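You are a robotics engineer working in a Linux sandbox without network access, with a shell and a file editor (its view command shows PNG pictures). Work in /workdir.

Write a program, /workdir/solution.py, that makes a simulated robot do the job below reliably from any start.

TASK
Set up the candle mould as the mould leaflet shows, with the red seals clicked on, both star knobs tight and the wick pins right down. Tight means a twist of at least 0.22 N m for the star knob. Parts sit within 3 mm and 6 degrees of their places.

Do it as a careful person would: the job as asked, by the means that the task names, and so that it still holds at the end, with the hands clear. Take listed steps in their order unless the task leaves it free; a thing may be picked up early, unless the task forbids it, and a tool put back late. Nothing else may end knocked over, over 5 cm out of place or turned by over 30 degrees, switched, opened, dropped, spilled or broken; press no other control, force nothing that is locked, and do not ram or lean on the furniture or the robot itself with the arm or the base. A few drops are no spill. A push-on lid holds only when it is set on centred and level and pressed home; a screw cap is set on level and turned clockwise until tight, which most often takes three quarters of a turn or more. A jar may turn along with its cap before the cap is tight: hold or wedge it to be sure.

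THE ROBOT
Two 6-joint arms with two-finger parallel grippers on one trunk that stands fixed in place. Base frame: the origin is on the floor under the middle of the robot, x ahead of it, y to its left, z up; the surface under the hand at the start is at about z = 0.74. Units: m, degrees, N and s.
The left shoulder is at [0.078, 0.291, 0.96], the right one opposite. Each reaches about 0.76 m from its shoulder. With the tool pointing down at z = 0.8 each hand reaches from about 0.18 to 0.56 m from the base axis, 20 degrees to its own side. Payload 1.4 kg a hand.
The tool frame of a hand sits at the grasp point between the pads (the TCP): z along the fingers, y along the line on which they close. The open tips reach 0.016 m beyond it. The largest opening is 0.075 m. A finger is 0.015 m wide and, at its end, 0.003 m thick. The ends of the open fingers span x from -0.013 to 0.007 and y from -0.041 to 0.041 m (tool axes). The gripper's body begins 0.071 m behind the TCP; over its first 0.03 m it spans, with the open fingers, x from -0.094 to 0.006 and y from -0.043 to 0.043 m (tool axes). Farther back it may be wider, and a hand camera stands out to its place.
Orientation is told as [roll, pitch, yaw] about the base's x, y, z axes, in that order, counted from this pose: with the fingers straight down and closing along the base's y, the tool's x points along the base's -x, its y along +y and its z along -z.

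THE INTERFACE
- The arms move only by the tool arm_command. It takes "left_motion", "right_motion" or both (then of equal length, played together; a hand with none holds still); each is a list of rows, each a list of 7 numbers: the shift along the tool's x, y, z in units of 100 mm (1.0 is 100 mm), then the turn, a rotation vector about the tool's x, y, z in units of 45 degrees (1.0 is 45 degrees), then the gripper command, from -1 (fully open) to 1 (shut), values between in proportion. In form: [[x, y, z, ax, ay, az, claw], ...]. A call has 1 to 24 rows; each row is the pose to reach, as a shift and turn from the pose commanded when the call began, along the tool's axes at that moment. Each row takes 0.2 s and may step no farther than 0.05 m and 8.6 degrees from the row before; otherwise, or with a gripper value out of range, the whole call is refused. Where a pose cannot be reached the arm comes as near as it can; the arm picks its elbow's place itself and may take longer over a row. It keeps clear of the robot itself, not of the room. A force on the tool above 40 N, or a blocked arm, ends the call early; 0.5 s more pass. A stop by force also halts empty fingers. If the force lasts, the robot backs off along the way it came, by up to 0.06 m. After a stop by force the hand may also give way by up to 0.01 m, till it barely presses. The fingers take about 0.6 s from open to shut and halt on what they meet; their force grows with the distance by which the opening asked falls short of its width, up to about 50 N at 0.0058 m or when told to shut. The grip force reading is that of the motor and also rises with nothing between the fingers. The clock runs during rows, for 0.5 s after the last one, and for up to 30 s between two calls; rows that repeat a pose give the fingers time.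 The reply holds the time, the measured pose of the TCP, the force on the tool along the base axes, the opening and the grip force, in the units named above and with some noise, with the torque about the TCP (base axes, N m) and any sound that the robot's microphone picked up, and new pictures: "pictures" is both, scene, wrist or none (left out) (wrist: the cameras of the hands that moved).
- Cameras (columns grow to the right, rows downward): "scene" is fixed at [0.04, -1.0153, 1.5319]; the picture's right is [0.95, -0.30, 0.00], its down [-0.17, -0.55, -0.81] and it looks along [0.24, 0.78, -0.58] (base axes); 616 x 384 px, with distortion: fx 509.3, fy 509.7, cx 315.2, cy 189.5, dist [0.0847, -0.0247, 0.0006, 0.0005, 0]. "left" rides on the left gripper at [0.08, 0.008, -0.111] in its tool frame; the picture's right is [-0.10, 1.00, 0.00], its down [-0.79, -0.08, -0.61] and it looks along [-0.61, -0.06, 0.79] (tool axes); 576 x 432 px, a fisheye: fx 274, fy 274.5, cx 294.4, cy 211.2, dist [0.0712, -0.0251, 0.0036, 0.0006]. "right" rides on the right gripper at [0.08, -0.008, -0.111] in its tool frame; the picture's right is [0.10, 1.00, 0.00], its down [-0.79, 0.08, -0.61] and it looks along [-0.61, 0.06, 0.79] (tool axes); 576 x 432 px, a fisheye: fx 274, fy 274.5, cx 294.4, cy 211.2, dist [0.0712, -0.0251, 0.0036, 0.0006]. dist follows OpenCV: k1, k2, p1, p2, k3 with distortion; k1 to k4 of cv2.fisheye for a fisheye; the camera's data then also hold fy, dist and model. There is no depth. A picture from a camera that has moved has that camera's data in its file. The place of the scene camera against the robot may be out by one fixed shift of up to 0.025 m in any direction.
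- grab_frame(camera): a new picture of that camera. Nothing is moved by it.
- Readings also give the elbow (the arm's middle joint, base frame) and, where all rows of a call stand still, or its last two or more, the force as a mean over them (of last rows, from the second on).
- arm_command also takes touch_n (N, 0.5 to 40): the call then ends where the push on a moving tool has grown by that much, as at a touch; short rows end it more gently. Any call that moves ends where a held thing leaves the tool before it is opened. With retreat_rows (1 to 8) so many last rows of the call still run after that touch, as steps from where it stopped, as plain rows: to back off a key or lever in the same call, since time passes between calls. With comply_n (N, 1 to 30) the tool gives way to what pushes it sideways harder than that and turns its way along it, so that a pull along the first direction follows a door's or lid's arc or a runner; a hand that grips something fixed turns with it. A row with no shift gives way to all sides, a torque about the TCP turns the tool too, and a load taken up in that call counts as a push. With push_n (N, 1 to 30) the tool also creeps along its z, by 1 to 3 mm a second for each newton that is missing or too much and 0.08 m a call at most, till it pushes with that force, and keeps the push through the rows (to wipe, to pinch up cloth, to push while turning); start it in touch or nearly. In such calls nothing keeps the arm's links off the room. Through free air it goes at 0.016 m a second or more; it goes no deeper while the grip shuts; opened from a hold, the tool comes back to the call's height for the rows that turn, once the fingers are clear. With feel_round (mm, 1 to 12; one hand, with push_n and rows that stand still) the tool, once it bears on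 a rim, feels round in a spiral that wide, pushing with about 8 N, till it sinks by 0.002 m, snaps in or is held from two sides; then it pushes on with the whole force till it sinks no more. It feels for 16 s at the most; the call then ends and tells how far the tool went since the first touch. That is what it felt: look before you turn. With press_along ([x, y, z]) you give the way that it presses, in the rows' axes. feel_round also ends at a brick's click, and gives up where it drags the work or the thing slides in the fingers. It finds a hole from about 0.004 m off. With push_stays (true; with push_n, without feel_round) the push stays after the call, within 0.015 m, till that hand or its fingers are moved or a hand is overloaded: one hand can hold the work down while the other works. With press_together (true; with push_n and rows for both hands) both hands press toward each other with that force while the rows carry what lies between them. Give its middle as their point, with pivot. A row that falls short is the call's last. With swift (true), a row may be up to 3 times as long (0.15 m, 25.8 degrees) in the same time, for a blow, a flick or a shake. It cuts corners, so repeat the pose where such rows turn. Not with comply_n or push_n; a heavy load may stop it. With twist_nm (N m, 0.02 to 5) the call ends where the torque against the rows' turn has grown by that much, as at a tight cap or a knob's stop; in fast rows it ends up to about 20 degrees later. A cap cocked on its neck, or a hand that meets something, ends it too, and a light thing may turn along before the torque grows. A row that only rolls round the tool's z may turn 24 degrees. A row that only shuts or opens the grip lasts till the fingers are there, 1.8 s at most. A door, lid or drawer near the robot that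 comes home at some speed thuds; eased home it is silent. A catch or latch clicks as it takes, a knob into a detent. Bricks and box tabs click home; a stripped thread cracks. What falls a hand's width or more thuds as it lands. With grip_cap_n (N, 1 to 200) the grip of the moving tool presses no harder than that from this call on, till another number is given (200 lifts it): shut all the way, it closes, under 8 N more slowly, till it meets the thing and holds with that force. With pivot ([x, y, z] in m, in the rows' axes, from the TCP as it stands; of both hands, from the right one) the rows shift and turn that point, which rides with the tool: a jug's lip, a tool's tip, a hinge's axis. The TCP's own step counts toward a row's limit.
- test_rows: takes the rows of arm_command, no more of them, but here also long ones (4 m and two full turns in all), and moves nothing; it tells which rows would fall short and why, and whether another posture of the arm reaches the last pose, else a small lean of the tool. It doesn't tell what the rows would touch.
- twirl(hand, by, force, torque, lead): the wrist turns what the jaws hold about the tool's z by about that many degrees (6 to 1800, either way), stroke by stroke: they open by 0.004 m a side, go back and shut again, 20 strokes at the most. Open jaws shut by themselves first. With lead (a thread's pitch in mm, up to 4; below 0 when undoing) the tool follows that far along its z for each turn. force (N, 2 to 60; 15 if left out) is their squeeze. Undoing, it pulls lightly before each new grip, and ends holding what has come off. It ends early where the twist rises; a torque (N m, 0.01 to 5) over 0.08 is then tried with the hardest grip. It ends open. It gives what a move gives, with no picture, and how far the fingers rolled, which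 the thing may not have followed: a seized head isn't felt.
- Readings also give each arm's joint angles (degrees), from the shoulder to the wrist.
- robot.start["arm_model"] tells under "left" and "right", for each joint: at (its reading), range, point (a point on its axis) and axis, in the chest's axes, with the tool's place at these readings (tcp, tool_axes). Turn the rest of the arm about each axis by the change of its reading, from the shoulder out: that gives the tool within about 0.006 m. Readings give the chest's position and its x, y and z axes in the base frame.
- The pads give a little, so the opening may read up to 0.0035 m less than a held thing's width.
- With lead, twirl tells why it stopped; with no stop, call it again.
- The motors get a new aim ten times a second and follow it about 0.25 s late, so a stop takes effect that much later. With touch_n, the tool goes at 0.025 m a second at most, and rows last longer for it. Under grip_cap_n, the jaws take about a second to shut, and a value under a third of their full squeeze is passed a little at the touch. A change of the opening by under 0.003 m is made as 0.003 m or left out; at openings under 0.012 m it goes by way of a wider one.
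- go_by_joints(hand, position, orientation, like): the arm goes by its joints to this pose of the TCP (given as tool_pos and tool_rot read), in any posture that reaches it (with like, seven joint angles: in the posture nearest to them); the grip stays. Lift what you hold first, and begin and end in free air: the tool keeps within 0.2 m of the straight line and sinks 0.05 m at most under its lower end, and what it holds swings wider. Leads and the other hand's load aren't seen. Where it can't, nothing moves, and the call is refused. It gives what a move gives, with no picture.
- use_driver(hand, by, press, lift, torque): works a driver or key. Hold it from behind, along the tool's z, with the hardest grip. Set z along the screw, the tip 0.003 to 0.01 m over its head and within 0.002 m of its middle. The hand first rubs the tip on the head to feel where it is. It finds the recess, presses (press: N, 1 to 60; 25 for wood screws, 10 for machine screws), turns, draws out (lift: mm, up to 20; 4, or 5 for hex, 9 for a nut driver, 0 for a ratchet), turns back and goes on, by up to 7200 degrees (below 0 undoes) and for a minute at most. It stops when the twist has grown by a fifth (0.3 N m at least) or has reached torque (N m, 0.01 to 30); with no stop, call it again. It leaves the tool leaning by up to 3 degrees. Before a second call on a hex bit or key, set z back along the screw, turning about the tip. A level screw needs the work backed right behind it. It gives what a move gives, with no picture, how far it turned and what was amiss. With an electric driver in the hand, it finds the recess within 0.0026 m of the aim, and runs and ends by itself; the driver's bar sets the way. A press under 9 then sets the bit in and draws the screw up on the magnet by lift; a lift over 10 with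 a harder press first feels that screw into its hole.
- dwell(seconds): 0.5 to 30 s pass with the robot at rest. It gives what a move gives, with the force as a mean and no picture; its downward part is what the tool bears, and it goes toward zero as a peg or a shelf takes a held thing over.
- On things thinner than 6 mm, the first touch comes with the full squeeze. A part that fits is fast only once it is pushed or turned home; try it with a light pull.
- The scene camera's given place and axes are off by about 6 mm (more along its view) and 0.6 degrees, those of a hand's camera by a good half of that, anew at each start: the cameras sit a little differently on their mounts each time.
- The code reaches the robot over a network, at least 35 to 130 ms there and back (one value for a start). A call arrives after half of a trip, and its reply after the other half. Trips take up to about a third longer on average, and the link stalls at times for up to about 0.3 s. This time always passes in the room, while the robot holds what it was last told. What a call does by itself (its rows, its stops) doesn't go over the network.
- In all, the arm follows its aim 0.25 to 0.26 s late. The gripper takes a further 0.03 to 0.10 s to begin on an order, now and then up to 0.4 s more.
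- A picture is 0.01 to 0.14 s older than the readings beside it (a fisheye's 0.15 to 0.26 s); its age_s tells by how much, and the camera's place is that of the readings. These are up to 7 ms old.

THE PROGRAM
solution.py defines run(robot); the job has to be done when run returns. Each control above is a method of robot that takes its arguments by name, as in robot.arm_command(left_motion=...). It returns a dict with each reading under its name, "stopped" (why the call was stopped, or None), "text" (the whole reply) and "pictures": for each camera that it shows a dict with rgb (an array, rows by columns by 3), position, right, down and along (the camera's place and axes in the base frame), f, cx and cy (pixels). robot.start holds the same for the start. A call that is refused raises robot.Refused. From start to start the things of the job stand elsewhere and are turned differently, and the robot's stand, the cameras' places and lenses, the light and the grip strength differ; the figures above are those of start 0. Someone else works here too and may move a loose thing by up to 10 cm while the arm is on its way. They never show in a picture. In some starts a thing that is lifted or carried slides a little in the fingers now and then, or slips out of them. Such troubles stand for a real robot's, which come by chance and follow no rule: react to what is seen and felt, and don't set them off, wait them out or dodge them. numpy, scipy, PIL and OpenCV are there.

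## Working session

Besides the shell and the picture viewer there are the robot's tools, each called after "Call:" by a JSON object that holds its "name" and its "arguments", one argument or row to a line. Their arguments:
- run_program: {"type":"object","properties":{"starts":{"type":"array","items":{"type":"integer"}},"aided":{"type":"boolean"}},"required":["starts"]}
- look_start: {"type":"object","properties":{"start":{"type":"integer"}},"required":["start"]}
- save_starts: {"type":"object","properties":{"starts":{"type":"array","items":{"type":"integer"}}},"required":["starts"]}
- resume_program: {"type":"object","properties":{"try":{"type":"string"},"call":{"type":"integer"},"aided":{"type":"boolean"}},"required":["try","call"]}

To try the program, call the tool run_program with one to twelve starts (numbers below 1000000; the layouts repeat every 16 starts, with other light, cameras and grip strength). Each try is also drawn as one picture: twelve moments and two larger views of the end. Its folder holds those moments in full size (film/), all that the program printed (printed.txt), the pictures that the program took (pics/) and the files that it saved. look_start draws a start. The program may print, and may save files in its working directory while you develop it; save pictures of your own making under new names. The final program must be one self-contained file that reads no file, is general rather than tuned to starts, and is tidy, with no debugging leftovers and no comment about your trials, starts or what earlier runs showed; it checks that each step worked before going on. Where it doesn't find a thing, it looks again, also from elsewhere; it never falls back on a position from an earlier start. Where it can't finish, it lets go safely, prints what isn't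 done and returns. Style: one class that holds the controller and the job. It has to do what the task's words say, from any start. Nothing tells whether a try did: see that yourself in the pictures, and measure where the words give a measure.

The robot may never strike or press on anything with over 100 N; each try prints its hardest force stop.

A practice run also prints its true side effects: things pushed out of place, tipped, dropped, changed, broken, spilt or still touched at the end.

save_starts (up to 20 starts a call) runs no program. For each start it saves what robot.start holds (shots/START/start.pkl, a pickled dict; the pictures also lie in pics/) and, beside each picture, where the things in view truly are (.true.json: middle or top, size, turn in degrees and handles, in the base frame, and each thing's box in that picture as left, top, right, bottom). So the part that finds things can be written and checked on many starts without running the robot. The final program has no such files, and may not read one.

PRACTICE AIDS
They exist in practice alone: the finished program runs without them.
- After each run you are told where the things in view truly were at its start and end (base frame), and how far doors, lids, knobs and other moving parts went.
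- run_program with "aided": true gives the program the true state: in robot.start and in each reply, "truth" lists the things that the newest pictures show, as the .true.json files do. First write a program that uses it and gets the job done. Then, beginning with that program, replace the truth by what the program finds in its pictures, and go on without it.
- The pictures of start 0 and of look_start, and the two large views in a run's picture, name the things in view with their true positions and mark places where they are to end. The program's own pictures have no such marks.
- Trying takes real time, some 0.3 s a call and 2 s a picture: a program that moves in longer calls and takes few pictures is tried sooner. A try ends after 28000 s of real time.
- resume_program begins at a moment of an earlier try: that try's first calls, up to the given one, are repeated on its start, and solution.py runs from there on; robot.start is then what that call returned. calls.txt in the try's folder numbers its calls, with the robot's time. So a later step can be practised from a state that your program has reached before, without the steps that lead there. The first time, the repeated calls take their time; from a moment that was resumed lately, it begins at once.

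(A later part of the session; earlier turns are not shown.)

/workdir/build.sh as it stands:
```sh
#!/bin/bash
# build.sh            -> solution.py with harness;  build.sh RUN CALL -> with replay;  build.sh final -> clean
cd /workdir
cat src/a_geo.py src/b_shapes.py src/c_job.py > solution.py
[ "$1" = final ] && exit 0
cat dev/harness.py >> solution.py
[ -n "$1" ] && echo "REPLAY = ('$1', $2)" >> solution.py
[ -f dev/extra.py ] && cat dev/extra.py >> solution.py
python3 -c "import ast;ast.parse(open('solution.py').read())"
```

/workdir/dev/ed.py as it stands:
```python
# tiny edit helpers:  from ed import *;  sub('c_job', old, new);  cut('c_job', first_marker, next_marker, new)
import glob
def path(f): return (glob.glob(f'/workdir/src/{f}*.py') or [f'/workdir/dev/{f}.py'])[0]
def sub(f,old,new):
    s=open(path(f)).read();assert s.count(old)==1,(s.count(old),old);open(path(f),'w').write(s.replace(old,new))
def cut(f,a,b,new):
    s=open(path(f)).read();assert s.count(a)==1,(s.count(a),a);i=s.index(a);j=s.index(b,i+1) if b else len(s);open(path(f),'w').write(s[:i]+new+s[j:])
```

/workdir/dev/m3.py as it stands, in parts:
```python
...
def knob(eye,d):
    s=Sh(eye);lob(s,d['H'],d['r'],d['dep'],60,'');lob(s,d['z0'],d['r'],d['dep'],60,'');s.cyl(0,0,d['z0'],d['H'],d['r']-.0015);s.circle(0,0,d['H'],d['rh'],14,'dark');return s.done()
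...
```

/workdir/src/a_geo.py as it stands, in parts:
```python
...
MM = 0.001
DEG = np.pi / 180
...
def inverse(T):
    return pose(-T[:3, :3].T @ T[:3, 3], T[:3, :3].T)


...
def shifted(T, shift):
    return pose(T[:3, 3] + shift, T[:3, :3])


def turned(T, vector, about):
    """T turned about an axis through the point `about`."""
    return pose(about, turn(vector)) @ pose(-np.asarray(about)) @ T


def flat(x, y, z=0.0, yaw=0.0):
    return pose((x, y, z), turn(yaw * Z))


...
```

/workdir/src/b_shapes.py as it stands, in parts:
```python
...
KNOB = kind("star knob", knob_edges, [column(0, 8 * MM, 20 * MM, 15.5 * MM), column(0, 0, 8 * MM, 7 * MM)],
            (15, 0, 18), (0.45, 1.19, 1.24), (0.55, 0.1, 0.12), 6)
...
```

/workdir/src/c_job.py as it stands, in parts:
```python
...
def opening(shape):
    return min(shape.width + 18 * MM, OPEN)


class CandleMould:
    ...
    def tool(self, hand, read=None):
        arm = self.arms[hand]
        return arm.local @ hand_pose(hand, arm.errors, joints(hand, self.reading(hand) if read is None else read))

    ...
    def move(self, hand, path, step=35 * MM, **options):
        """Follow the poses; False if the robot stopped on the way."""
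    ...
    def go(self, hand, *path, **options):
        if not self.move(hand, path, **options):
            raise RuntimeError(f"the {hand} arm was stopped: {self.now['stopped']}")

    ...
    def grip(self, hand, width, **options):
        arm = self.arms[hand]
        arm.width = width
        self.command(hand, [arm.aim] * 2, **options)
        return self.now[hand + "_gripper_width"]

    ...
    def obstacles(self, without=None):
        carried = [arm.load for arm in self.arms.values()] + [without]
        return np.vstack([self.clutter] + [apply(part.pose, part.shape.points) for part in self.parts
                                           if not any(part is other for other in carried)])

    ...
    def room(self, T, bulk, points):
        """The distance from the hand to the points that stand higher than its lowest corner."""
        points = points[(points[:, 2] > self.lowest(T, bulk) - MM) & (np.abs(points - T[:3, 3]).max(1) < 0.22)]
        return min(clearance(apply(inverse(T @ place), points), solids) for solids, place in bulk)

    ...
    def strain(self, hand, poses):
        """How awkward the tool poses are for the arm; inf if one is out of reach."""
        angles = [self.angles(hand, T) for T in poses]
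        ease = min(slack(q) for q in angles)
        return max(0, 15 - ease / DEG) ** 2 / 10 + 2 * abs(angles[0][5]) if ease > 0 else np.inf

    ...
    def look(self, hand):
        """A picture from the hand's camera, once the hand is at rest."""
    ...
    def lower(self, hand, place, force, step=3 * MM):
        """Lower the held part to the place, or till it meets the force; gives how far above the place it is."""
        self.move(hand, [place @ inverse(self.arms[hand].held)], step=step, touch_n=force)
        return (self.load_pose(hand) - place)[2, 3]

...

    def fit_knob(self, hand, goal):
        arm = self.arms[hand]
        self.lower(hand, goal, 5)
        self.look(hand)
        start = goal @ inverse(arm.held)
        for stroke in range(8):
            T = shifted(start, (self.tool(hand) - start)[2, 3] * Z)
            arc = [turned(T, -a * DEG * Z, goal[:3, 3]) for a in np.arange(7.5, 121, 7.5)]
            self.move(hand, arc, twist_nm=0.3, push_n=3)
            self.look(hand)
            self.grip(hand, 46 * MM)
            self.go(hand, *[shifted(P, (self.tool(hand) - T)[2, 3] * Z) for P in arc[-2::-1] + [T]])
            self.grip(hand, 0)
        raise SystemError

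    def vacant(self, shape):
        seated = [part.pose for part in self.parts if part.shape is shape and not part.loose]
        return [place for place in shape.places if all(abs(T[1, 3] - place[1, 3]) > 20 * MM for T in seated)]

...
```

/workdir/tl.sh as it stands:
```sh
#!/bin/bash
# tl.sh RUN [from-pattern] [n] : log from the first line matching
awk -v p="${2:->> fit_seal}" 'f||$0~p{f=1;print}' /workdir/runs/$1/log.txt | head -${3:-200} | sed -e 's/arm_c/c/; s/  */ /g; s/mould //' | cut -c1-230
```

```bash
cd /workdir && python3 - <<'E'
import sys;sys.path.insert(0,'dev')
from ed import *
cut('c_job','    def fit_knob(','    def vacant(','''    def sweep(self, hand, goal):
        """The tool poses round the post, in clockwise order, through which the hand can turn a knob."""
        arm, points = self.arms[hand], self.obstacles()
        bulk, poses = self.bulk(opening(KNOB)), {}
        for way in (-1, 1):
            for i in range(20):
                T = goal @ flat(0, 0, 0, -way * i * 7.5 * DEG) @ inverse(arm.held)
                if i and (self.strain(hand, [T, shifted(T, 10 * MM * Z)]) > 20 or self.room(T, bulk, points) < 4 * MM):
                    break
                poses[way * i] = T
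        return poses

    def fit_knob(self, hand, goal):
        arm = self.arms[hand]
        self.lower(hand, goal, 5)
        poses = self.sweep(hand, goal)
        last = max(poses)
        first, at = max(min(poses), last - 22), 0
        for stroke in range(30):
            up = (self.tool(hand) - poses[at])[2, 3] * Z
            arc = [shifted(poses[i], up) for i in range(at + 1, last + 1)]
            if not self.move(hand, arc, twist_nm=0.2, push_n=3):
                break
            self.grip(hand, 46 * MM)
            self.go(hand, *[shifted(poses[i], up) for i in range(last - 1, first - 1, -1)])
            self.grip(hand, 0, grip_cap_n=20)
            at = first
        self.look(hand)
        self.grip(hand, 0, grip_cap_n=60)
        for _ in range(3):
            T = self.tool(hand)
            self.move(hand, [turned(T, -a * DEG * Z, goal[:3, 3]) for a in range(1, 20)], twist_nm=0.3)
            self.now = self.robot.dwell(seconds=1)
        raise SystemError

''')
open('dev/extra.py','w').write('''
def RESUMED(s):
    h='right';s.fit_knob(h,flat(0,-93*MM,99*MM,0))
''')
E
./build.sh 011_start0 225
```

```text
(no output)
```

Call:
{"name": "resume_program", "arguments": {
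  "try": "011_start0",
  "call": 225,
  "aided": true
}}

```text
start 0: the program ran to its end; ended at 513 s after 39 calls; force stops 0; side effects: cm knob is still touched; cm plate is still touched; picture: runs/012_start0/film.png
truly, at the start (base frame, m): mould tube middle [0.54, -0.013, 0.78], turned -60.0 degrees; wick pin middle [0.506, -0.248, 0.811], turned -63.0 degrees; mould tube middle [0.541, -0.106, 0.78], turned -84.0 degrees; wick pin middle [0.525, -0.29, 0.811], turned -63.0 degrees; pouring plate middle [0.27, 0.066, 0.747], turned -79.0 degrees; wick bar middle [0.319, -0.181, 0.746], turned -111.0 degrees; mould seal middle [0.475, 0.108, 0.75], turned 161.0 degrees; star knob middle [0.431, -0.255, 0.75], turned -90.0 degrees; mould seal middle [0.377, 0.076, 0.75], turned 3.0 degrees; star knob middle [0.407, -0.376, 0.75], turned -54.0 degrees; mould base middle [0.435, -0.075, 0.806], turned -90.0 degrees; pin block middle [0.515, -0.269, 0.762], turned -63.0 degrees; mould leaflet middle [0.711, -0.075, 0.873], turned -84.0 degrees; brass link middle [0.513, 0.463, 0.76], turned -90.0 degrees
truly, at the end (base frame, m): mould tube middle [0.435, -0.045, 0.794], turned -67.0 degrees; wick pin middle [0.506, -0.248, 0.811], turned -63.0 degrees; mould tube middle [0.435, -0.105, 0.794], turned 23.0 degrees; wick pin middle [0.525, -0.29, 0.811], turned -63.0 degrees; pouring plate middle [0.436, -0.074, 0.842], turned -90.0 degrees; wick bar middle [0.319, -0.181, 0.746], turned -111.0 degrees; mould seal middle [0.435, -0.045, 0.764], turned 24.0 degrees; star knob middle [0.431, -0.255, 0.75], turned -90.0 degrees; mould seal middle [0.435, -0.105, 0.764], turned 63.0 degrees; star knob middle [0.435, -0.168, 0.854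], turned -23.0 degrees; mould base middle [0.435, -0.075, 0.806], turned -90.0 degrees; pin block middle [0.515, -0.269, 0.762], turned -63.0 degrees; mould leaflet middle [0.711, -0.075, 0.873], turned -84.0 degrees; scrap tray middle [0.42, -0.51, 0.752], turned -90.0 degrees; brass link middle [0.513, 0.463, 0.76], turned -90.0 degrees; brass link middle [0.513, 0.507, 0.76], turned -90.0 degrees
py", line 1252, in RESUMED
    h='right';s.fit_knob(h,flat(0,-93*MM,99*MM,0))
              ~~~~~~~~~~^^^^^^^^^^^^^^^^^^^^^^^^^^
  File "solution.py", line 1227, in g
    try: r = f(s, *a, **k)
             ~^^^^^^^^^^^^
  File "solution.py", line 1111, in fit_knob
    raise SystemError
SystemError
```

```bash
cd /workdir && ./tl.sh 012_start0 ">> fit_knob" 170 | sed 's/load\[[^]]*\]\[[^]]*\]//' | awk '/true/{printf " T%s %s %s %s\n",$4,$5,$6,$7;next}{printf "%s",substr($0,1,210)}' | cut -c1-260
```

```text
>> fit_knob right SNAP 225#226 422s r c13 {'touch_n': 5} [-1.7 -92.6 127.4] [1 0 0]  F [-3 -1 -0] [-0.01 -0.12 -0.03] w33.0 39N stopped in row 13 (right hand): the force on the tool changed by as much as was asked; the com T[0 -93 116] 1.0
#227 425s r c13 {'twist_nm': 0.2, 'push_n': 3} [0.5 -90.3 127.0] [-96 1 0]  F [4 0 4] [-0.11 0.53 0.08] w33.0 39N  T[0 -93 116] -96.0
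#228 426s r c2 [0.5 -90.7 125.9] [-97 0 -0]  F [-2 -0 1] [0.02 0.03 0.02] w45.8 0N  T[0 -93 116] -97.0
#229 429s r c13 [-1.5 -92.7 126.7] [-1 0 -0]  F [-2 -1 -0] [0.04 -0.02 -0.05] w45.8 0N  T[0 -93 116] -97.0
#230 431s r c2 {'grip_cap_n': 20} [-1.3 -92.4 126.0] [-0 0 -0]  F [-4 -1 0] [0.09 -0.09 0.01] w33.0 19N  T[0 -93 116] -97.0
#231 434s r c13 {'twist_nm': 0.2, 'push_n': 3} [0.7 -90.6 125.0] [-97 0 -0]  F [2 -0 6] [-0.09 0.11 0.06] w33.0 19N  T[0 -93 116] 166.0
#232 435s r c2 [0.3 -90.6 124.2] [-97 -0 -0]  F [1 -0 -0] [-0.03 0.02 0.04] w46.1 0N  T[0 -93 116] 166.0
#233 439s r c13 [-1.4 -94.7 125.2] [-0 -0 -0]  F [1 2 -0] [0.02 0.06 -0.06] w46.1 0N  T[0 -93 116] 166.0
#234 440s r c2 {'grip_cap_n': 20} [-2.6 -92.8 125.0] [-0 0 -0]  F [-2 -1 -0] [0.20 -0.08 0.02] w32.6 20N  T[0 -93 116] 166.0
#235 443s r c13 {'twist_nm': 0.2, 'push_n': 3} [1.1 -90.8 124.9] [-97 0 0]  F [0 -1 6] [-0.15 -0.15 0.06] w32.6 20N  T[0 -93 115] 69.0
#236 444s r c2 [-0.8 -91.4 123.0] [-97 -0 -0]  F [2 1 1] [0.02 0.00 0.03] w45.4 0N  T[0 -93 115] 69.0
#237 448s r c13 [-3.1 -95.3 122.4] [-1 0 -1]  F [3 1 -0] [-0.02 -0.01 -0.01] w45.4 0N  T[0 -93 115] 69.0
#238 449s r c2 {'grip_cap_n': 20} [-2.7 -92.8 123.4] [-0 0 -0]  F [-4 0 0] [0.06 -0.06 -0.02] w33.0 20N  T[0 -93 115] 69.0
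#239 453s r c13 {'twist_nm': 0.2, 'push_n': 3} [0.9 -89.7 122.9] [-97 0 -0]  F [0 0 6] [-0.03 -0.07 0.05] w33.0 19N  T[0 -93 115] -27.0
#240 454s r c2 [-0.4 -91.1 121.7] [-97 -0 -0]  F [2 -1 1] [0.00 0.01 0.01] w45.8 0N  T[0 -93 115] -27.0
#241 457s r c13 [-2.8 -94.9 122.6] [-1 -0 -1]  F [-3 -1 1] [0.03 0.00 -0.03] w45.8 0N  T[0 -93 115] -27.0
#242 458s r c2 {'grip_cap_n': 20} [-3.5 -93.3 122.1] [-0 0 -0]  F [-1 1 -0] [-0.11 -0.02 -0.02] w33.3 16N  T[0 -93 115] -27.0
#243 462s r c13 {'twist_nm': 0.2, 'push_n': 3} [0.7 -89.2 121.3] [-97 0 0]  F [2 2 5] [0.00 -0.09 0.06] w33.3 17N  T[0 -93 115] -123.0
#244 463s r c2 [0.9 -89.6 121.6] [-97 0 0]  F [1 0 -0] [0.03 0.00 0.00] w46.4 0N  T[0 -93 115] -123.0
#245 466s r c13 [-3.1 -96.3 120.9] [-1 0 -1]  F [-3 0 0] [0.00 -0.02 -0.02] w46.4 0N  T[0 -93 115] -123.0
#246 468s r c2 {'grip_cap_n': 20} [-3.2 -93.1 120.4] [-0 0 -0]  F [-2 0 -1] [0.04 -0.02 -0.03] w33.3 18N  T[0 -93 115] -123.0
#247 471s r c13 {'twist_nm': 0.2, 'push_n': 3} [1.0 -90.5 119.7] [-97 0 0]  F [1 0 6] [-0.10 -0.05 0.04] w33.3 19N  T[0 -93 115] 140.0
#248 473s r c2 [0.9 -90.6 119.7] [-97 1 0]  F [1 1 -1] [-0.01 0.00 0.00] w46.4 0N  T[0 -93 115] 140.0
#249 476s r c13 [-3.8 -97.5 117.4] [-1 0 -1]  F [0 -1 -0] [-0.03 0.00 -0.02] w46.4 0N  T[0 -93 115] 140.0
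#250 478s r c2 {'grip_cap_n': 20} [-3.5 -93.9 117.3] [-1 1 -0]  F [-4 -1 0] [0.23 -0.10 -0.03] w32.6 19N  T[0 -93 115] 140.0
#251 481s r c13 {'twist_nm': 0.2, 'push_n': 3} [1.0 -89.4 116.3] [-97 0 0]  F [3 1 4] [-0.06 0.03 0.07] w33.0 19N  T[0 -93 114] 43.0
#252 483s r c2 [1.3 -89.1 117.0] [-97 0 0]  F [-1 0 0] [0.00 -0.01 0.03] w45.8 0N  T[0 -93 114] 43.0
#253 486s r c13 [1.9 -96.2 115.9] [-1 -1 -1]  F [4 1 6] [0.06 0.02 -0.08] w45.8 0N  T[0 -93 114] 43.0
#254 488s r c2 {'grip_cap_n': 20} [1.2 -93.4 115.4] [-1 -1 -0]  F [0 0 3] [0.01 0.03 -0.03] w32.3 19N  T[0 -93 114] 44.0
#255 490s r c13 {'twist_nm': 0.2, 'push_n': 3} [2.5 -94.7 115.7] [-30 -1 -0]  F [-1 1 -2] [-0.23 0.15 0.02] w32.3 20N stopped in row 5 (right hand): the torque grew by the amount asked; the com T[0 -93 114] 14.0
#256 491s r c1 [2.4 -94.7 115.7] [-30 -1 -0]  F [-1 0 -0] [-0.13 0.05 0.07] w32.3 19N  T[0 -93 114] 14.0
#257 491s r c1P [2.4 -94.7 115.7] [-30 -1 -0]  F [-2 -0 -1] [-0.07 0.02 -0.01] w32.3 19N  T[0 -93 114] 14.0
#258 492s r c2 {'grip_cap_n': 60} [2.5 -95.1 115.8] [-30 -1 -0]  F [-2 1 1] [-0.26 0.17 0.02] w32.0 48N  T[0 -93 114] 14.0
#259 500s r c19 {'twist_nm': 0.3} [2.0 -95.6 115.9] [-48 -1 0]  F [4 1 4] [-0.30 0.33 0.19] w32.0 48N  T[0 -93 114] -3.0
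#260 501s r dwell0 {'seconds': 1} [2.0 -95.5 115.9] [-48 -1 0]  F [4 2 3] [-0.16 0.19 0.15] w32.0 48N  T[0 -93 114] -3.0
#261 503s r c19 {'twist_nm': 0.3} [2.1 -95.4 116.0] [-50 -1 0]  F [-0 1 -0] [-0.28 0.49 -0.02] w32.0 48N stopped in row 4 (right hand): the torque grew by the amount asked; the commanded pose i T[0 -93 114] -6.0
#262 504s r dwell0 {'seconds': 1} [2.2 -95.4 116.0] [-50 -1 0]  F [-1 0 -1] [-0.16 0.34 0.03] w32.0 48N  T[0 -93 114] -6.0
#263 512s r c19 {'twist_nm': 0.3} [1.7 -95.7 116.3] [-67 -2 0]  F [1 1 1] [-0.03 0.10 0.16] w32.0 48N  T[0 -93 114] -22.0
#264 513s r dwell0 {'seconds': 1} [1.7 -95.7 116.3] [-67 -2 0]  F [2 2 1] [-0.04 0.08 0.16] w32.0 48N  T[0 -93 114] -23.0
Traceback (most recent call last): File "solution.py", line 1243, in run _run(_Robot(robot)) ~~~~^^^^^^^^^^^^^^^ File "solution.py", line 1144, in run CandleMould(robot).run() ~~~~~~~~~~~~~~~~~~~~~~^^ File "solution.py", line 1136, in run self.survey() ~~~~~~~
```

```bash
cd /workdir && ls && wc -l src/* && cat src/a_geo.py
```

```text
build.sh
dev
mont.py
pics
runs
shots
solution.py
src
start0
tl.sh
up.py
v
  359 src/a_geo.py
  260 src/b_shapes.py
  525 src/c_job.py
 1144 total
"""Set up the candle mould: seals, tubes, pouring plate, star knobs, wick bar, wick pins.

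The arms' readings are some degrees out, so each arm is first calibrated against the mould base
as its hand camera sees it. From then on all poses are in the mould's frame: the origin is on the
table under the middle of the base, x points away from the robot, y along the base, z up.
Parts are measured by fitting their edges to the hand pictures, on the table and in the fingers.
"""
from functools import lru_cache
from itertools import permutations
from types import SimpleNamespace as Record

import cv2
import numpy as np
from scipy.optimize import least_squares
from scipy.spatial import ConvexHull
from scipy.spatial.transform import Rotation

MM = 0.001
DEG = np.pi / 180
X, Y, Z = np.eye(3)
DOWN = np.diag([-1.0, 1.0, -1.0])
SIDE = {"left": 1, "right": -1}
TABLE_Z = 0.74
OPEN = 0.075
TIP = 0.0155


# ---------------------------------------------------------------- poses and arm kinematics

def pose(position=(0, 0, 0), axes=np.eye(3)):
    T = np.eye(4)
    T[:3, :3], T[:3, 3] = axes, position
    return T


def inverse(T):
    return pose(-T[:3, :3].T @ T[:3, 3], T[:3, :3].T)


def apply(T, points):
    return np.asarray(points) @ T[:3, :3].T + T[:3, 3]


def turn(vector):
    return cv2.Rodrigues(np.array(vector, float))[0]


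def twist(six):
    return pose(six[:3], turn(six[3:6]))


def untwist(T):
    return np.r_[T[:3, 3], Rotation.from_matrix(T[:3, :3]).as_rotvec()]


def blend(A, B, share):
    return A @ twist(share * untwist(inverse(A) @ B))


def shifted(T, shift):
    return pose(T[:3, 3] + shift, T[:3, :3])


def turned(T, vector, about):
    """T turned about an axis through the point `about`."""
    return pose(about, turn(vector)) @ pose(-np.asarray(about)) @ T


def flat(x, y, z=0.0, yaw=0.0):
    return pose((x, y, z), turn(yaw * Z))


def heading(T):
    return np.arctan2(T[1, 0], T[0, 0])


def slant(T):
    return np.arccos(np.clip(T[2, 2], -1, 1))


def pointing(yaw, tilt=0.0, roll=0.0):
    """Tool axes: the fingers point down, tilted away from the camera, which looks toward yaw."""
    return turn(yaw * Z) @ turn(-tilt * Y) @ turn(roll * X) @ DOWN


def spread(xy, z, tilt, yaw):
    """Standard deviations of a pose, from millimetres and degrees."""
    return np.array([xy * MM, xy * MM, z * MM, tilt * DEG, tilt * DEG, yaw * DEG])


UPPER_ARM = 0.264
FOREARM = np.array([0.245, 0.0, 0.06])
WRIST_DROP = 0.074
WRIST_TO_TCP = np.array([-0.044, 0.0, -0.1663])
JOINT_LOW = np.array([-140, -80, 24, -84, 8, -114]) * DEG
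JOINT_HIGH = np.array([165, 112, 140, 84, 172, 114]) * DEG


def arm_root(hand):
    return np.array([0.06, 0.3 * SIDE[hand], 0.96])


def forward(hand, q):
    """The tool pose at the joint angles q, in the robot's frame."""
    side = SIDE[hand]
    swing, pitch = turn(-side * q[0] * Z), turn((q[1] + q[2] + q[3] - np.pi) * Y)
    wrist = (0.02 * X + turn(q[1] * Y) @ (UPPER_ARM * Z) + turn((q[1] + q[2] - np.pi / 2) * Y) @ FOREARM
             - pitch @ (WRIST_DROP * Z))
    axes = swing @ pitch @ turn(side * (q[4] - np.pi / 2) * X) @ turn(side * q[5] * Z)
    return pose(arm_root(hand) + swing @ wrist + axes @ WRIST_TO_TCP, axes @ DOWN)


def joints(hand, T):
    """The joint angles for a tool pose; the elbow comes out straight if it is too far."""
    side, axes = SIDE[hand], T[:3, :3] @ DOWN
    wrist = T[:3, 3] - axes @ WRIST_TO_TCP - arm_root(hand)
    swing = np.arctan2(wrist[1], wrist[0])
    M = turn(-swing * Z) @ axes
    pitch, lean, roll = np.arctan2(M[0, 2], M[2, 2]), np.arcsin(-M[1, 2]), np.arctan2(M[1, 0], M[1, 1])
    out = np.hypot(wrist[0], wrist[1]) + WRIST_DROP * np.sin(pitch) - 0.02
    up = wrist[2] + WRIST_DROP * np.cos(pitch)
    a, b = UPPER_ARM, np.linalg.norm(FOREARM)
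    bend = np.arccos(np.clip((out ** 2 + up ** 2 - a * a - b * b) / (2 * a * b), -1, 1))
    shoulder = np.arctan2(out, up) - np.arctan2(b * np.sin(bend), a + b * np.cos(bend))
    elbow = bend + np.arctan2(FOREARM[2], FOREARM[0])
    return np.array([-side * swing, shoulder, elbow, pitch + np.pi - shoulder - elbow,
                     np.pi / 2 + side * lean, side * roll])


def slack(q):
    """How far the joint nearest to the end of its useful range is from it."""
    return min((q - JOINT_LOW).min(), (JOINT_HIGH - q).min())


# ---------------------------------------------------------------- convex solids

def solid(corners):
    corners = np.array(corners, float)
    planes = np.unique(ConvexHull(corners).equations.round(6), axis=0)
    return Record(corners=corners, planes=planes)


def block(x0, x1, y0, y1, z0, z1):
    return solid([(x, y, z) for x in (x0, x1) for y in (y0, y1) for z in (z0, z1)])


def column(y, z0, z1, r0, r1=None):
    angles = np.arange(16) * np.pi / 8
    return solid([(r * np.cos(a), y + r * np.sin(a), z) for a in angles for r, z in ((r0, z0), (r1 or r0, z1))])


def hidden(points, eye, solids, margin):
    """Which points the solids, grown by margin, hide from the eye."""
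    out = np.zeros(len(points), bool)
    for body in solids:
        normals, offsets = body.planes[:, :3], body.planes[:, 3] - margin
        start, end = points @ normals.T + offsets, normals @ eye + offsets
        crossing = start / np.where(np.abs(start - end) < 1e-9, 1e-9, start - end)
        enter = np.where(start > 0, crossing, 0).max(1)
        leave = np.where(end > 0, crossing, 1).min(1)
        out |= (enter < leave) & ~((start > 0) & (end > 0)).any(1)
    return out


def clearance(points, solids):
    """A lower bound of the distance between the points and the solids."""
    return min((points @ b.planes[:, :3].T + b.planes[:, 3]).max(1).min(initial=1.0) for b in solids)


FINGER_SECTIONS = ((-0.011, 0.0055, 0.003, TIP), (-0.034, 0.0055, 0.009, -0.009),
                   (-0.060, 0.0055, 0.020, -0.034), (-0.094, 0.0055, 0.027, -0.050),
                   (-0.094, 0.0055, 0.027, -0.075))
HAND_BODY = [block(-0.094, 0.006, -0.046, 0.046, -0.101, -0.061), block(-0.080, -0.010, -0.036, 0.036, -0.25, -0.10)]
CAMERA_BODY = [block(0.0, 0.080, -0.018, 0.018, -0.135, -0.115), block(0.062, 0.108, -0.026, 0.026, -0.145, -0.100)]
LINE_OF_SIGHT = [solid([(0.08, side * 0.012, -0.111) for side in (-1, 1)]
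                       + [(x, side * 0.018, z) for x, z in ((0.012, -0.04), (0.04, -0.015)) for side in (-1, 1)])]


@lru_cache(maxsize=None)
def finger_solids(width_mm):
    half = width_mm * MM / 2
    return [solid([(x, side * (half + y), z) for x0, x1, thick, z in pair for x in (x0, x1) for y in (0, thick)])
            for side in (-1, 1) for pair in zip(FINGER_SECTIONS, FINGER_SECTIONS[1:])]


def hand_solids(width):
    return finger_solids(round(width / MM)) + HAND_BODY


# ---------------------------------------------------------------- pictures and edge fitting

# A cue is the direction in which the colour inside an edge differs from the colour outside it.
ANY = np.zeros(3)
LIGHT = np.array([0.3, 0.59, 0.11])
DARK = -LIGHT
RED = np.array([1.0, -1.0, 0.0])
BLUE = np.array([0.0, -1.0, 1.0])
YELLOW = np.array([0.5, 0.5, -1.0])


def make_view(picture, hand, width):
    """A hand picture with its lens and its read pose; colours are relative to the table's mat."""
    rgb = cv2.GaussianBlur(picture["rgb"].astype(np.float32), (0, 0), 0.6)
    green = (rgb[..., 1] > 1.08 * np.maximum(rgb[..., 0], rgb[..., 2])) & (rgb[..., 1] > 60)
    mat = np.median(rgb[green], axis=0) if green.sum() > 500 else np.array([105, 135, 100], np.float32)
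    u, _, vt = np.linalg.svd(np.array([picture["right"], picture["down"], picture["along"]]).T)
    return Record(hand=hand, width=width, colour=rgb / mat, mat=mat, read=pose(picture["position"], u @ vt),
                  focus=np.array([picture["f"], picture["fy"]]), centre=np.array([picture["cx"], picture["cy"]]),
                  warp=np.r_[np.asarray(picture["dist"])[3::-1], 1.0], camera=None, tool=None, held=[])


def project(view, points):
    """Pixels of points that are given in the camera's frame."""
    radius = np.hypot(points[..., 0], points[..., 1]) + 1e-12
    angle = np.arctan2(radius, points[..., 2])
    bent = angle * np.polyval(view.warp, np.minimum(angle, 1.6) ** 2)
    return points[..., :2] * (bent / radius)[..., None] * view.focus + view.centre


def rays(view, pixels):
    offset = (np.asarray(pixels, float) - view.centre) / view.focus
    bent = np.linalg.norm(offset, axis=-1) + 1e-12
    angle = bent
    for _ in range(8):
        angle = bent / np.polyval(view.warp, angle ** 2)
    return np.concatenate([offset * (np.sin(angle) / bent)[..., None], np.cos(angle)[..., None]], -1)


def sample(image, pixels):
    pixels = pixels.astype(np.float32)
    return cv2.remap(image, pixels[..., 0], pixels[..., 1], cv2.INTER_CUBIC, borderMode=cv2.BORDER_REPLICATE)


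def in_picture(view, pixels):
    size = np.array(view.colour.shape[1::-1])
    return ((pixels > 3) & (pixels < size - 4)).all(-1) & (np.linalg.norm(pixels - view.centre, axis=-1) < 296)


def segment(a, b, cue, step=3 * MM):
    """Edge points as rows of position, tangent and cue; the inside is to the left of the tangent."""
    a, b = np.array(a, float), np.array(b, float)
    length = np.linalg.norm(b - a)
    count = max(2, round(length / step))
    points = a + (np.arange(count)[:, None] + 0.5) / count * (b - a)
    return np.hstack([points, np.tile(np.r_[(b - a) / length, cue], (count, 1))])


def ring(y, z, radius, cue, step=2 * MM, lobes=0, depth=0.0):
    angles = np.linspace(0, 2 * np.pi, max(14, round(2 * np.pi * radius / step)), endpoint=False)
    r, slope = radius + depth * (np.cos(lobes * angles) - 1), -depth * lobes * np.sin(lobes * angles)
    out, along = (np.c_[np.cos(a), np.sin(a), 0 * a] for a in (angles, angles + np.pi / 2))
    tangents = along + out * (slope / r)[:, None]
    tangents /= np.linalg.norm(tangents, axis=1)[:, None]
    return np.hstack([out * r[:, None] + (0, y, z), tangents, np.tile(cue, (len(angles), 1))])


def flanks(eye, y, z0, z1, r0, r1, cue, step=3 * MM):
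    """The two outline edges of an upright cylinder or cone."""
    toward = eye[:2] - (0, y)
    at_eye = r0 + (r1 - r0) * (eye[2] - z0) / (z1 - z0)
    opening = np.arccos(np.clip(at_eye / (np.linalg.norm(toward) + 1e-9), -1, 1))
    edges = []
    for side in (1, -1):
        angle = np.arctan2(toward[1], toward[0]) + side * opening
        ends = [(r * np.cos(angle), y + r * np.sin(angle), z) for r, z in ((r0, z0), (r1, z1))]
        edges.append(segment(*ends[::side], cue, step))
    return np.vstack(edges)


def rectangle(half_x, half_y, z, cue):
    corners = [(half_x, -half_y, z), (half_x, half_y, z), (-half_x, half_y, z), (-half_x, -half_y, z)]
    return np.vstack([segment(corners[i - 1], corners[i], cue) for i in range(4)])


def facing(edges, eye):
    """For the level edges of an upright wall: how squarely the wall's outside faces the eye."""
    toward = eye - edges[:, :3]
    return np.cross(edges[:, 3:6], toward)[:, 2] / -np.linalg.norm(toward, axis=1)


def outline(eye, top, foot, crease=None):
    """What shows of an upright body: the far part of its top edge and the near part of its foot."""
    edges = [top[facing(top, eye) < 0.03], foot[facing(foot, eye) > 0.03]]
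    return np.vstack(edges + ([] if crease is None else [crease[facing(crease, eye) > 0.2]]))


def visible_edges(view, shape, T, others):
    """The edges of a shape at pose T that nothing hides; others are (solids, pose) pairs."""
    eye = apply(inverse(T), view.camera[:3, 3])
    edges = shape.edges(eye)
    edges = edges[in_picture(view, project(view, apply(inverse(view.camera) @ T, edges[:, :3])))]
    edges = edges[~hidden(edges[:, :3], eye, shape.solids, -0.4 * MM)]
    for solids, place, margin in [(hand_solids(view.width), view.tool, 1.0 * MM), *view.held, *others]:
        to_other = inverse(place) @ T
        edges = edges[~hidden(apply(to_other, edges[:, :3]), apply(to_other, eye), solids, margin)]
    return edges


def edge_profiles(view, M, edges, reach):
    """Pixels, inward normals, and the edge strength at each offset along the normals."""
    pixels = project(view, apply(M, edges[:, :3]))
    tangents = project(view, apply(M, edges[:, :3] + 1e-4 * edges[:, 3:6])) - pixels
    tangents /= np.linalg.norm(tangents, axis=1)[:, None] + 1e-12
    normals = np.c_[tangents[:, 1], -tangents[:, 0]]
    offsets = np.arange(-reach - 1, reach + 1.01, 0.25)
    lines = pixels[:, None] + offsets[:, None] * normals[:, None]
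    colours = sum(sample(view.colour, lines + along * tangents[:, None]) for along in (-0.8, 0, 0.8)) / 3
    change = colours[:, 4:] - colours[:, :-4]
    cues = edges[:, 6:9]
    strength = np.where(cues.any(1)[:, None], np.einsum("nsc,nc->ns", change, cues),
                        np.linalg.norm(change, axis=2) / np.sqrt(3))
    return pixels, normals, offsets[2:-2], strength


def match_edges(view, M, edges, reach):
    """For each edge point the best edge in the picture: its pixel, the normal and a weight."""
    pixels, normals, offsets, strength = edge_profiles(view, M, edges, reach)
    peaks = np.zeros_like(strength)
    middle = strength[:, 1:-1]
    peaks[:, 1:-1] = middle * ((middle >= strength[:, 2:]) & (middle > strength[:, :-2]))
    peaks = np.maximum(peaks, 0) * np.exp(-(offsets / reach) ** 2)
    rows, best = np.arange(len(edges)), np.clip(peaks.argmax(1), 1, len(offsets) - 2)
    a, b, c = (strength[rows, best + k] for k in (-1, 0, 1))
    found = offsets[best] + 0.25 * np.clip(0.5 * (a - c) / (a - 2 * b + c - 1e-9), -1, 1)
    return pixels + found[:, None] * normals, normals, np.clip((peaks[rows, best] - 0.01) / 0.03, 0, 1)


def fit(views, shape, guess, sigma, about=None, reaches=(5, 3, 2, 1.5), others=(), start=None):
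    """Fit a shape's pose to the pictures; sigma holds it near the guess, in the frame `about`.

    A seventh unknown takes up the blur, which moves all edges inward or outward alike.
    Gives the pose, its covariance, the share of the visible edge points found, and their number.
    """
    about = guess if about is None else about
    inside = inverse(about) @ guess
    state = np.zeros(7) if start is None else np.r_[untwist(inverse(about) @ start @ inverse(inside)), 0.0]
    prior = np.diag(1 / np.r_[sigma, shape.blur] ** 2)
    for reach in reaches:
        T, terms = about @ twist(state) @ inside, []
        for view in views:
            edges = visible_edges(view, shape, T, others)
            edges = edges[edges[:, 6:].any(1) | (reach < 6)]
            if len(edges):
                terms.append((view, edges, *match_edges(view, inverse(view.camera) @ T, edges, reach)))
        for _ in range(3):
            normal, slope, hits, seen = prior.copy(), prior @ state, 0.0, 0
            probes = [about @ twist(state[:6] + step) @ inside for step in np.vstack([np.zeros(6), 1e-6 * np.eye(6)])]
            for view, edges, found, normals, weight in terms:
                to_camera, signed = inverse(view.camera), edges[:, 6:].any(1)
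                miss = [((project(view, apply(to_camera @ P, edges[:, :3])) - found) * normals).sum(1) for P in probes]
                J = np.c_[(np.array(miss[1:]) - miss[0]).T / 1e-6, signed]
                error = miss[0] + state[6] * signed
                trust = weight / (1 + (4 * error / reach) ** 2) / (0.45 * reach) ** 2
                normal += J.T @ (J * trust[:, None])
                slope += J.T @ (trust * error)
                hits, seen = hits + (weight * (np.abs(error) < 0.9)).sum(), seen + len(edges)
            state = state - np.linalg.solve(normal, slope)
    return Record(pose=about @ twist(state) @ inside, covariance=np.linalg.inv(normal)[:6, :6],
                  score=hits / max(seen, 1), seen=seen, blur=state[6])
```

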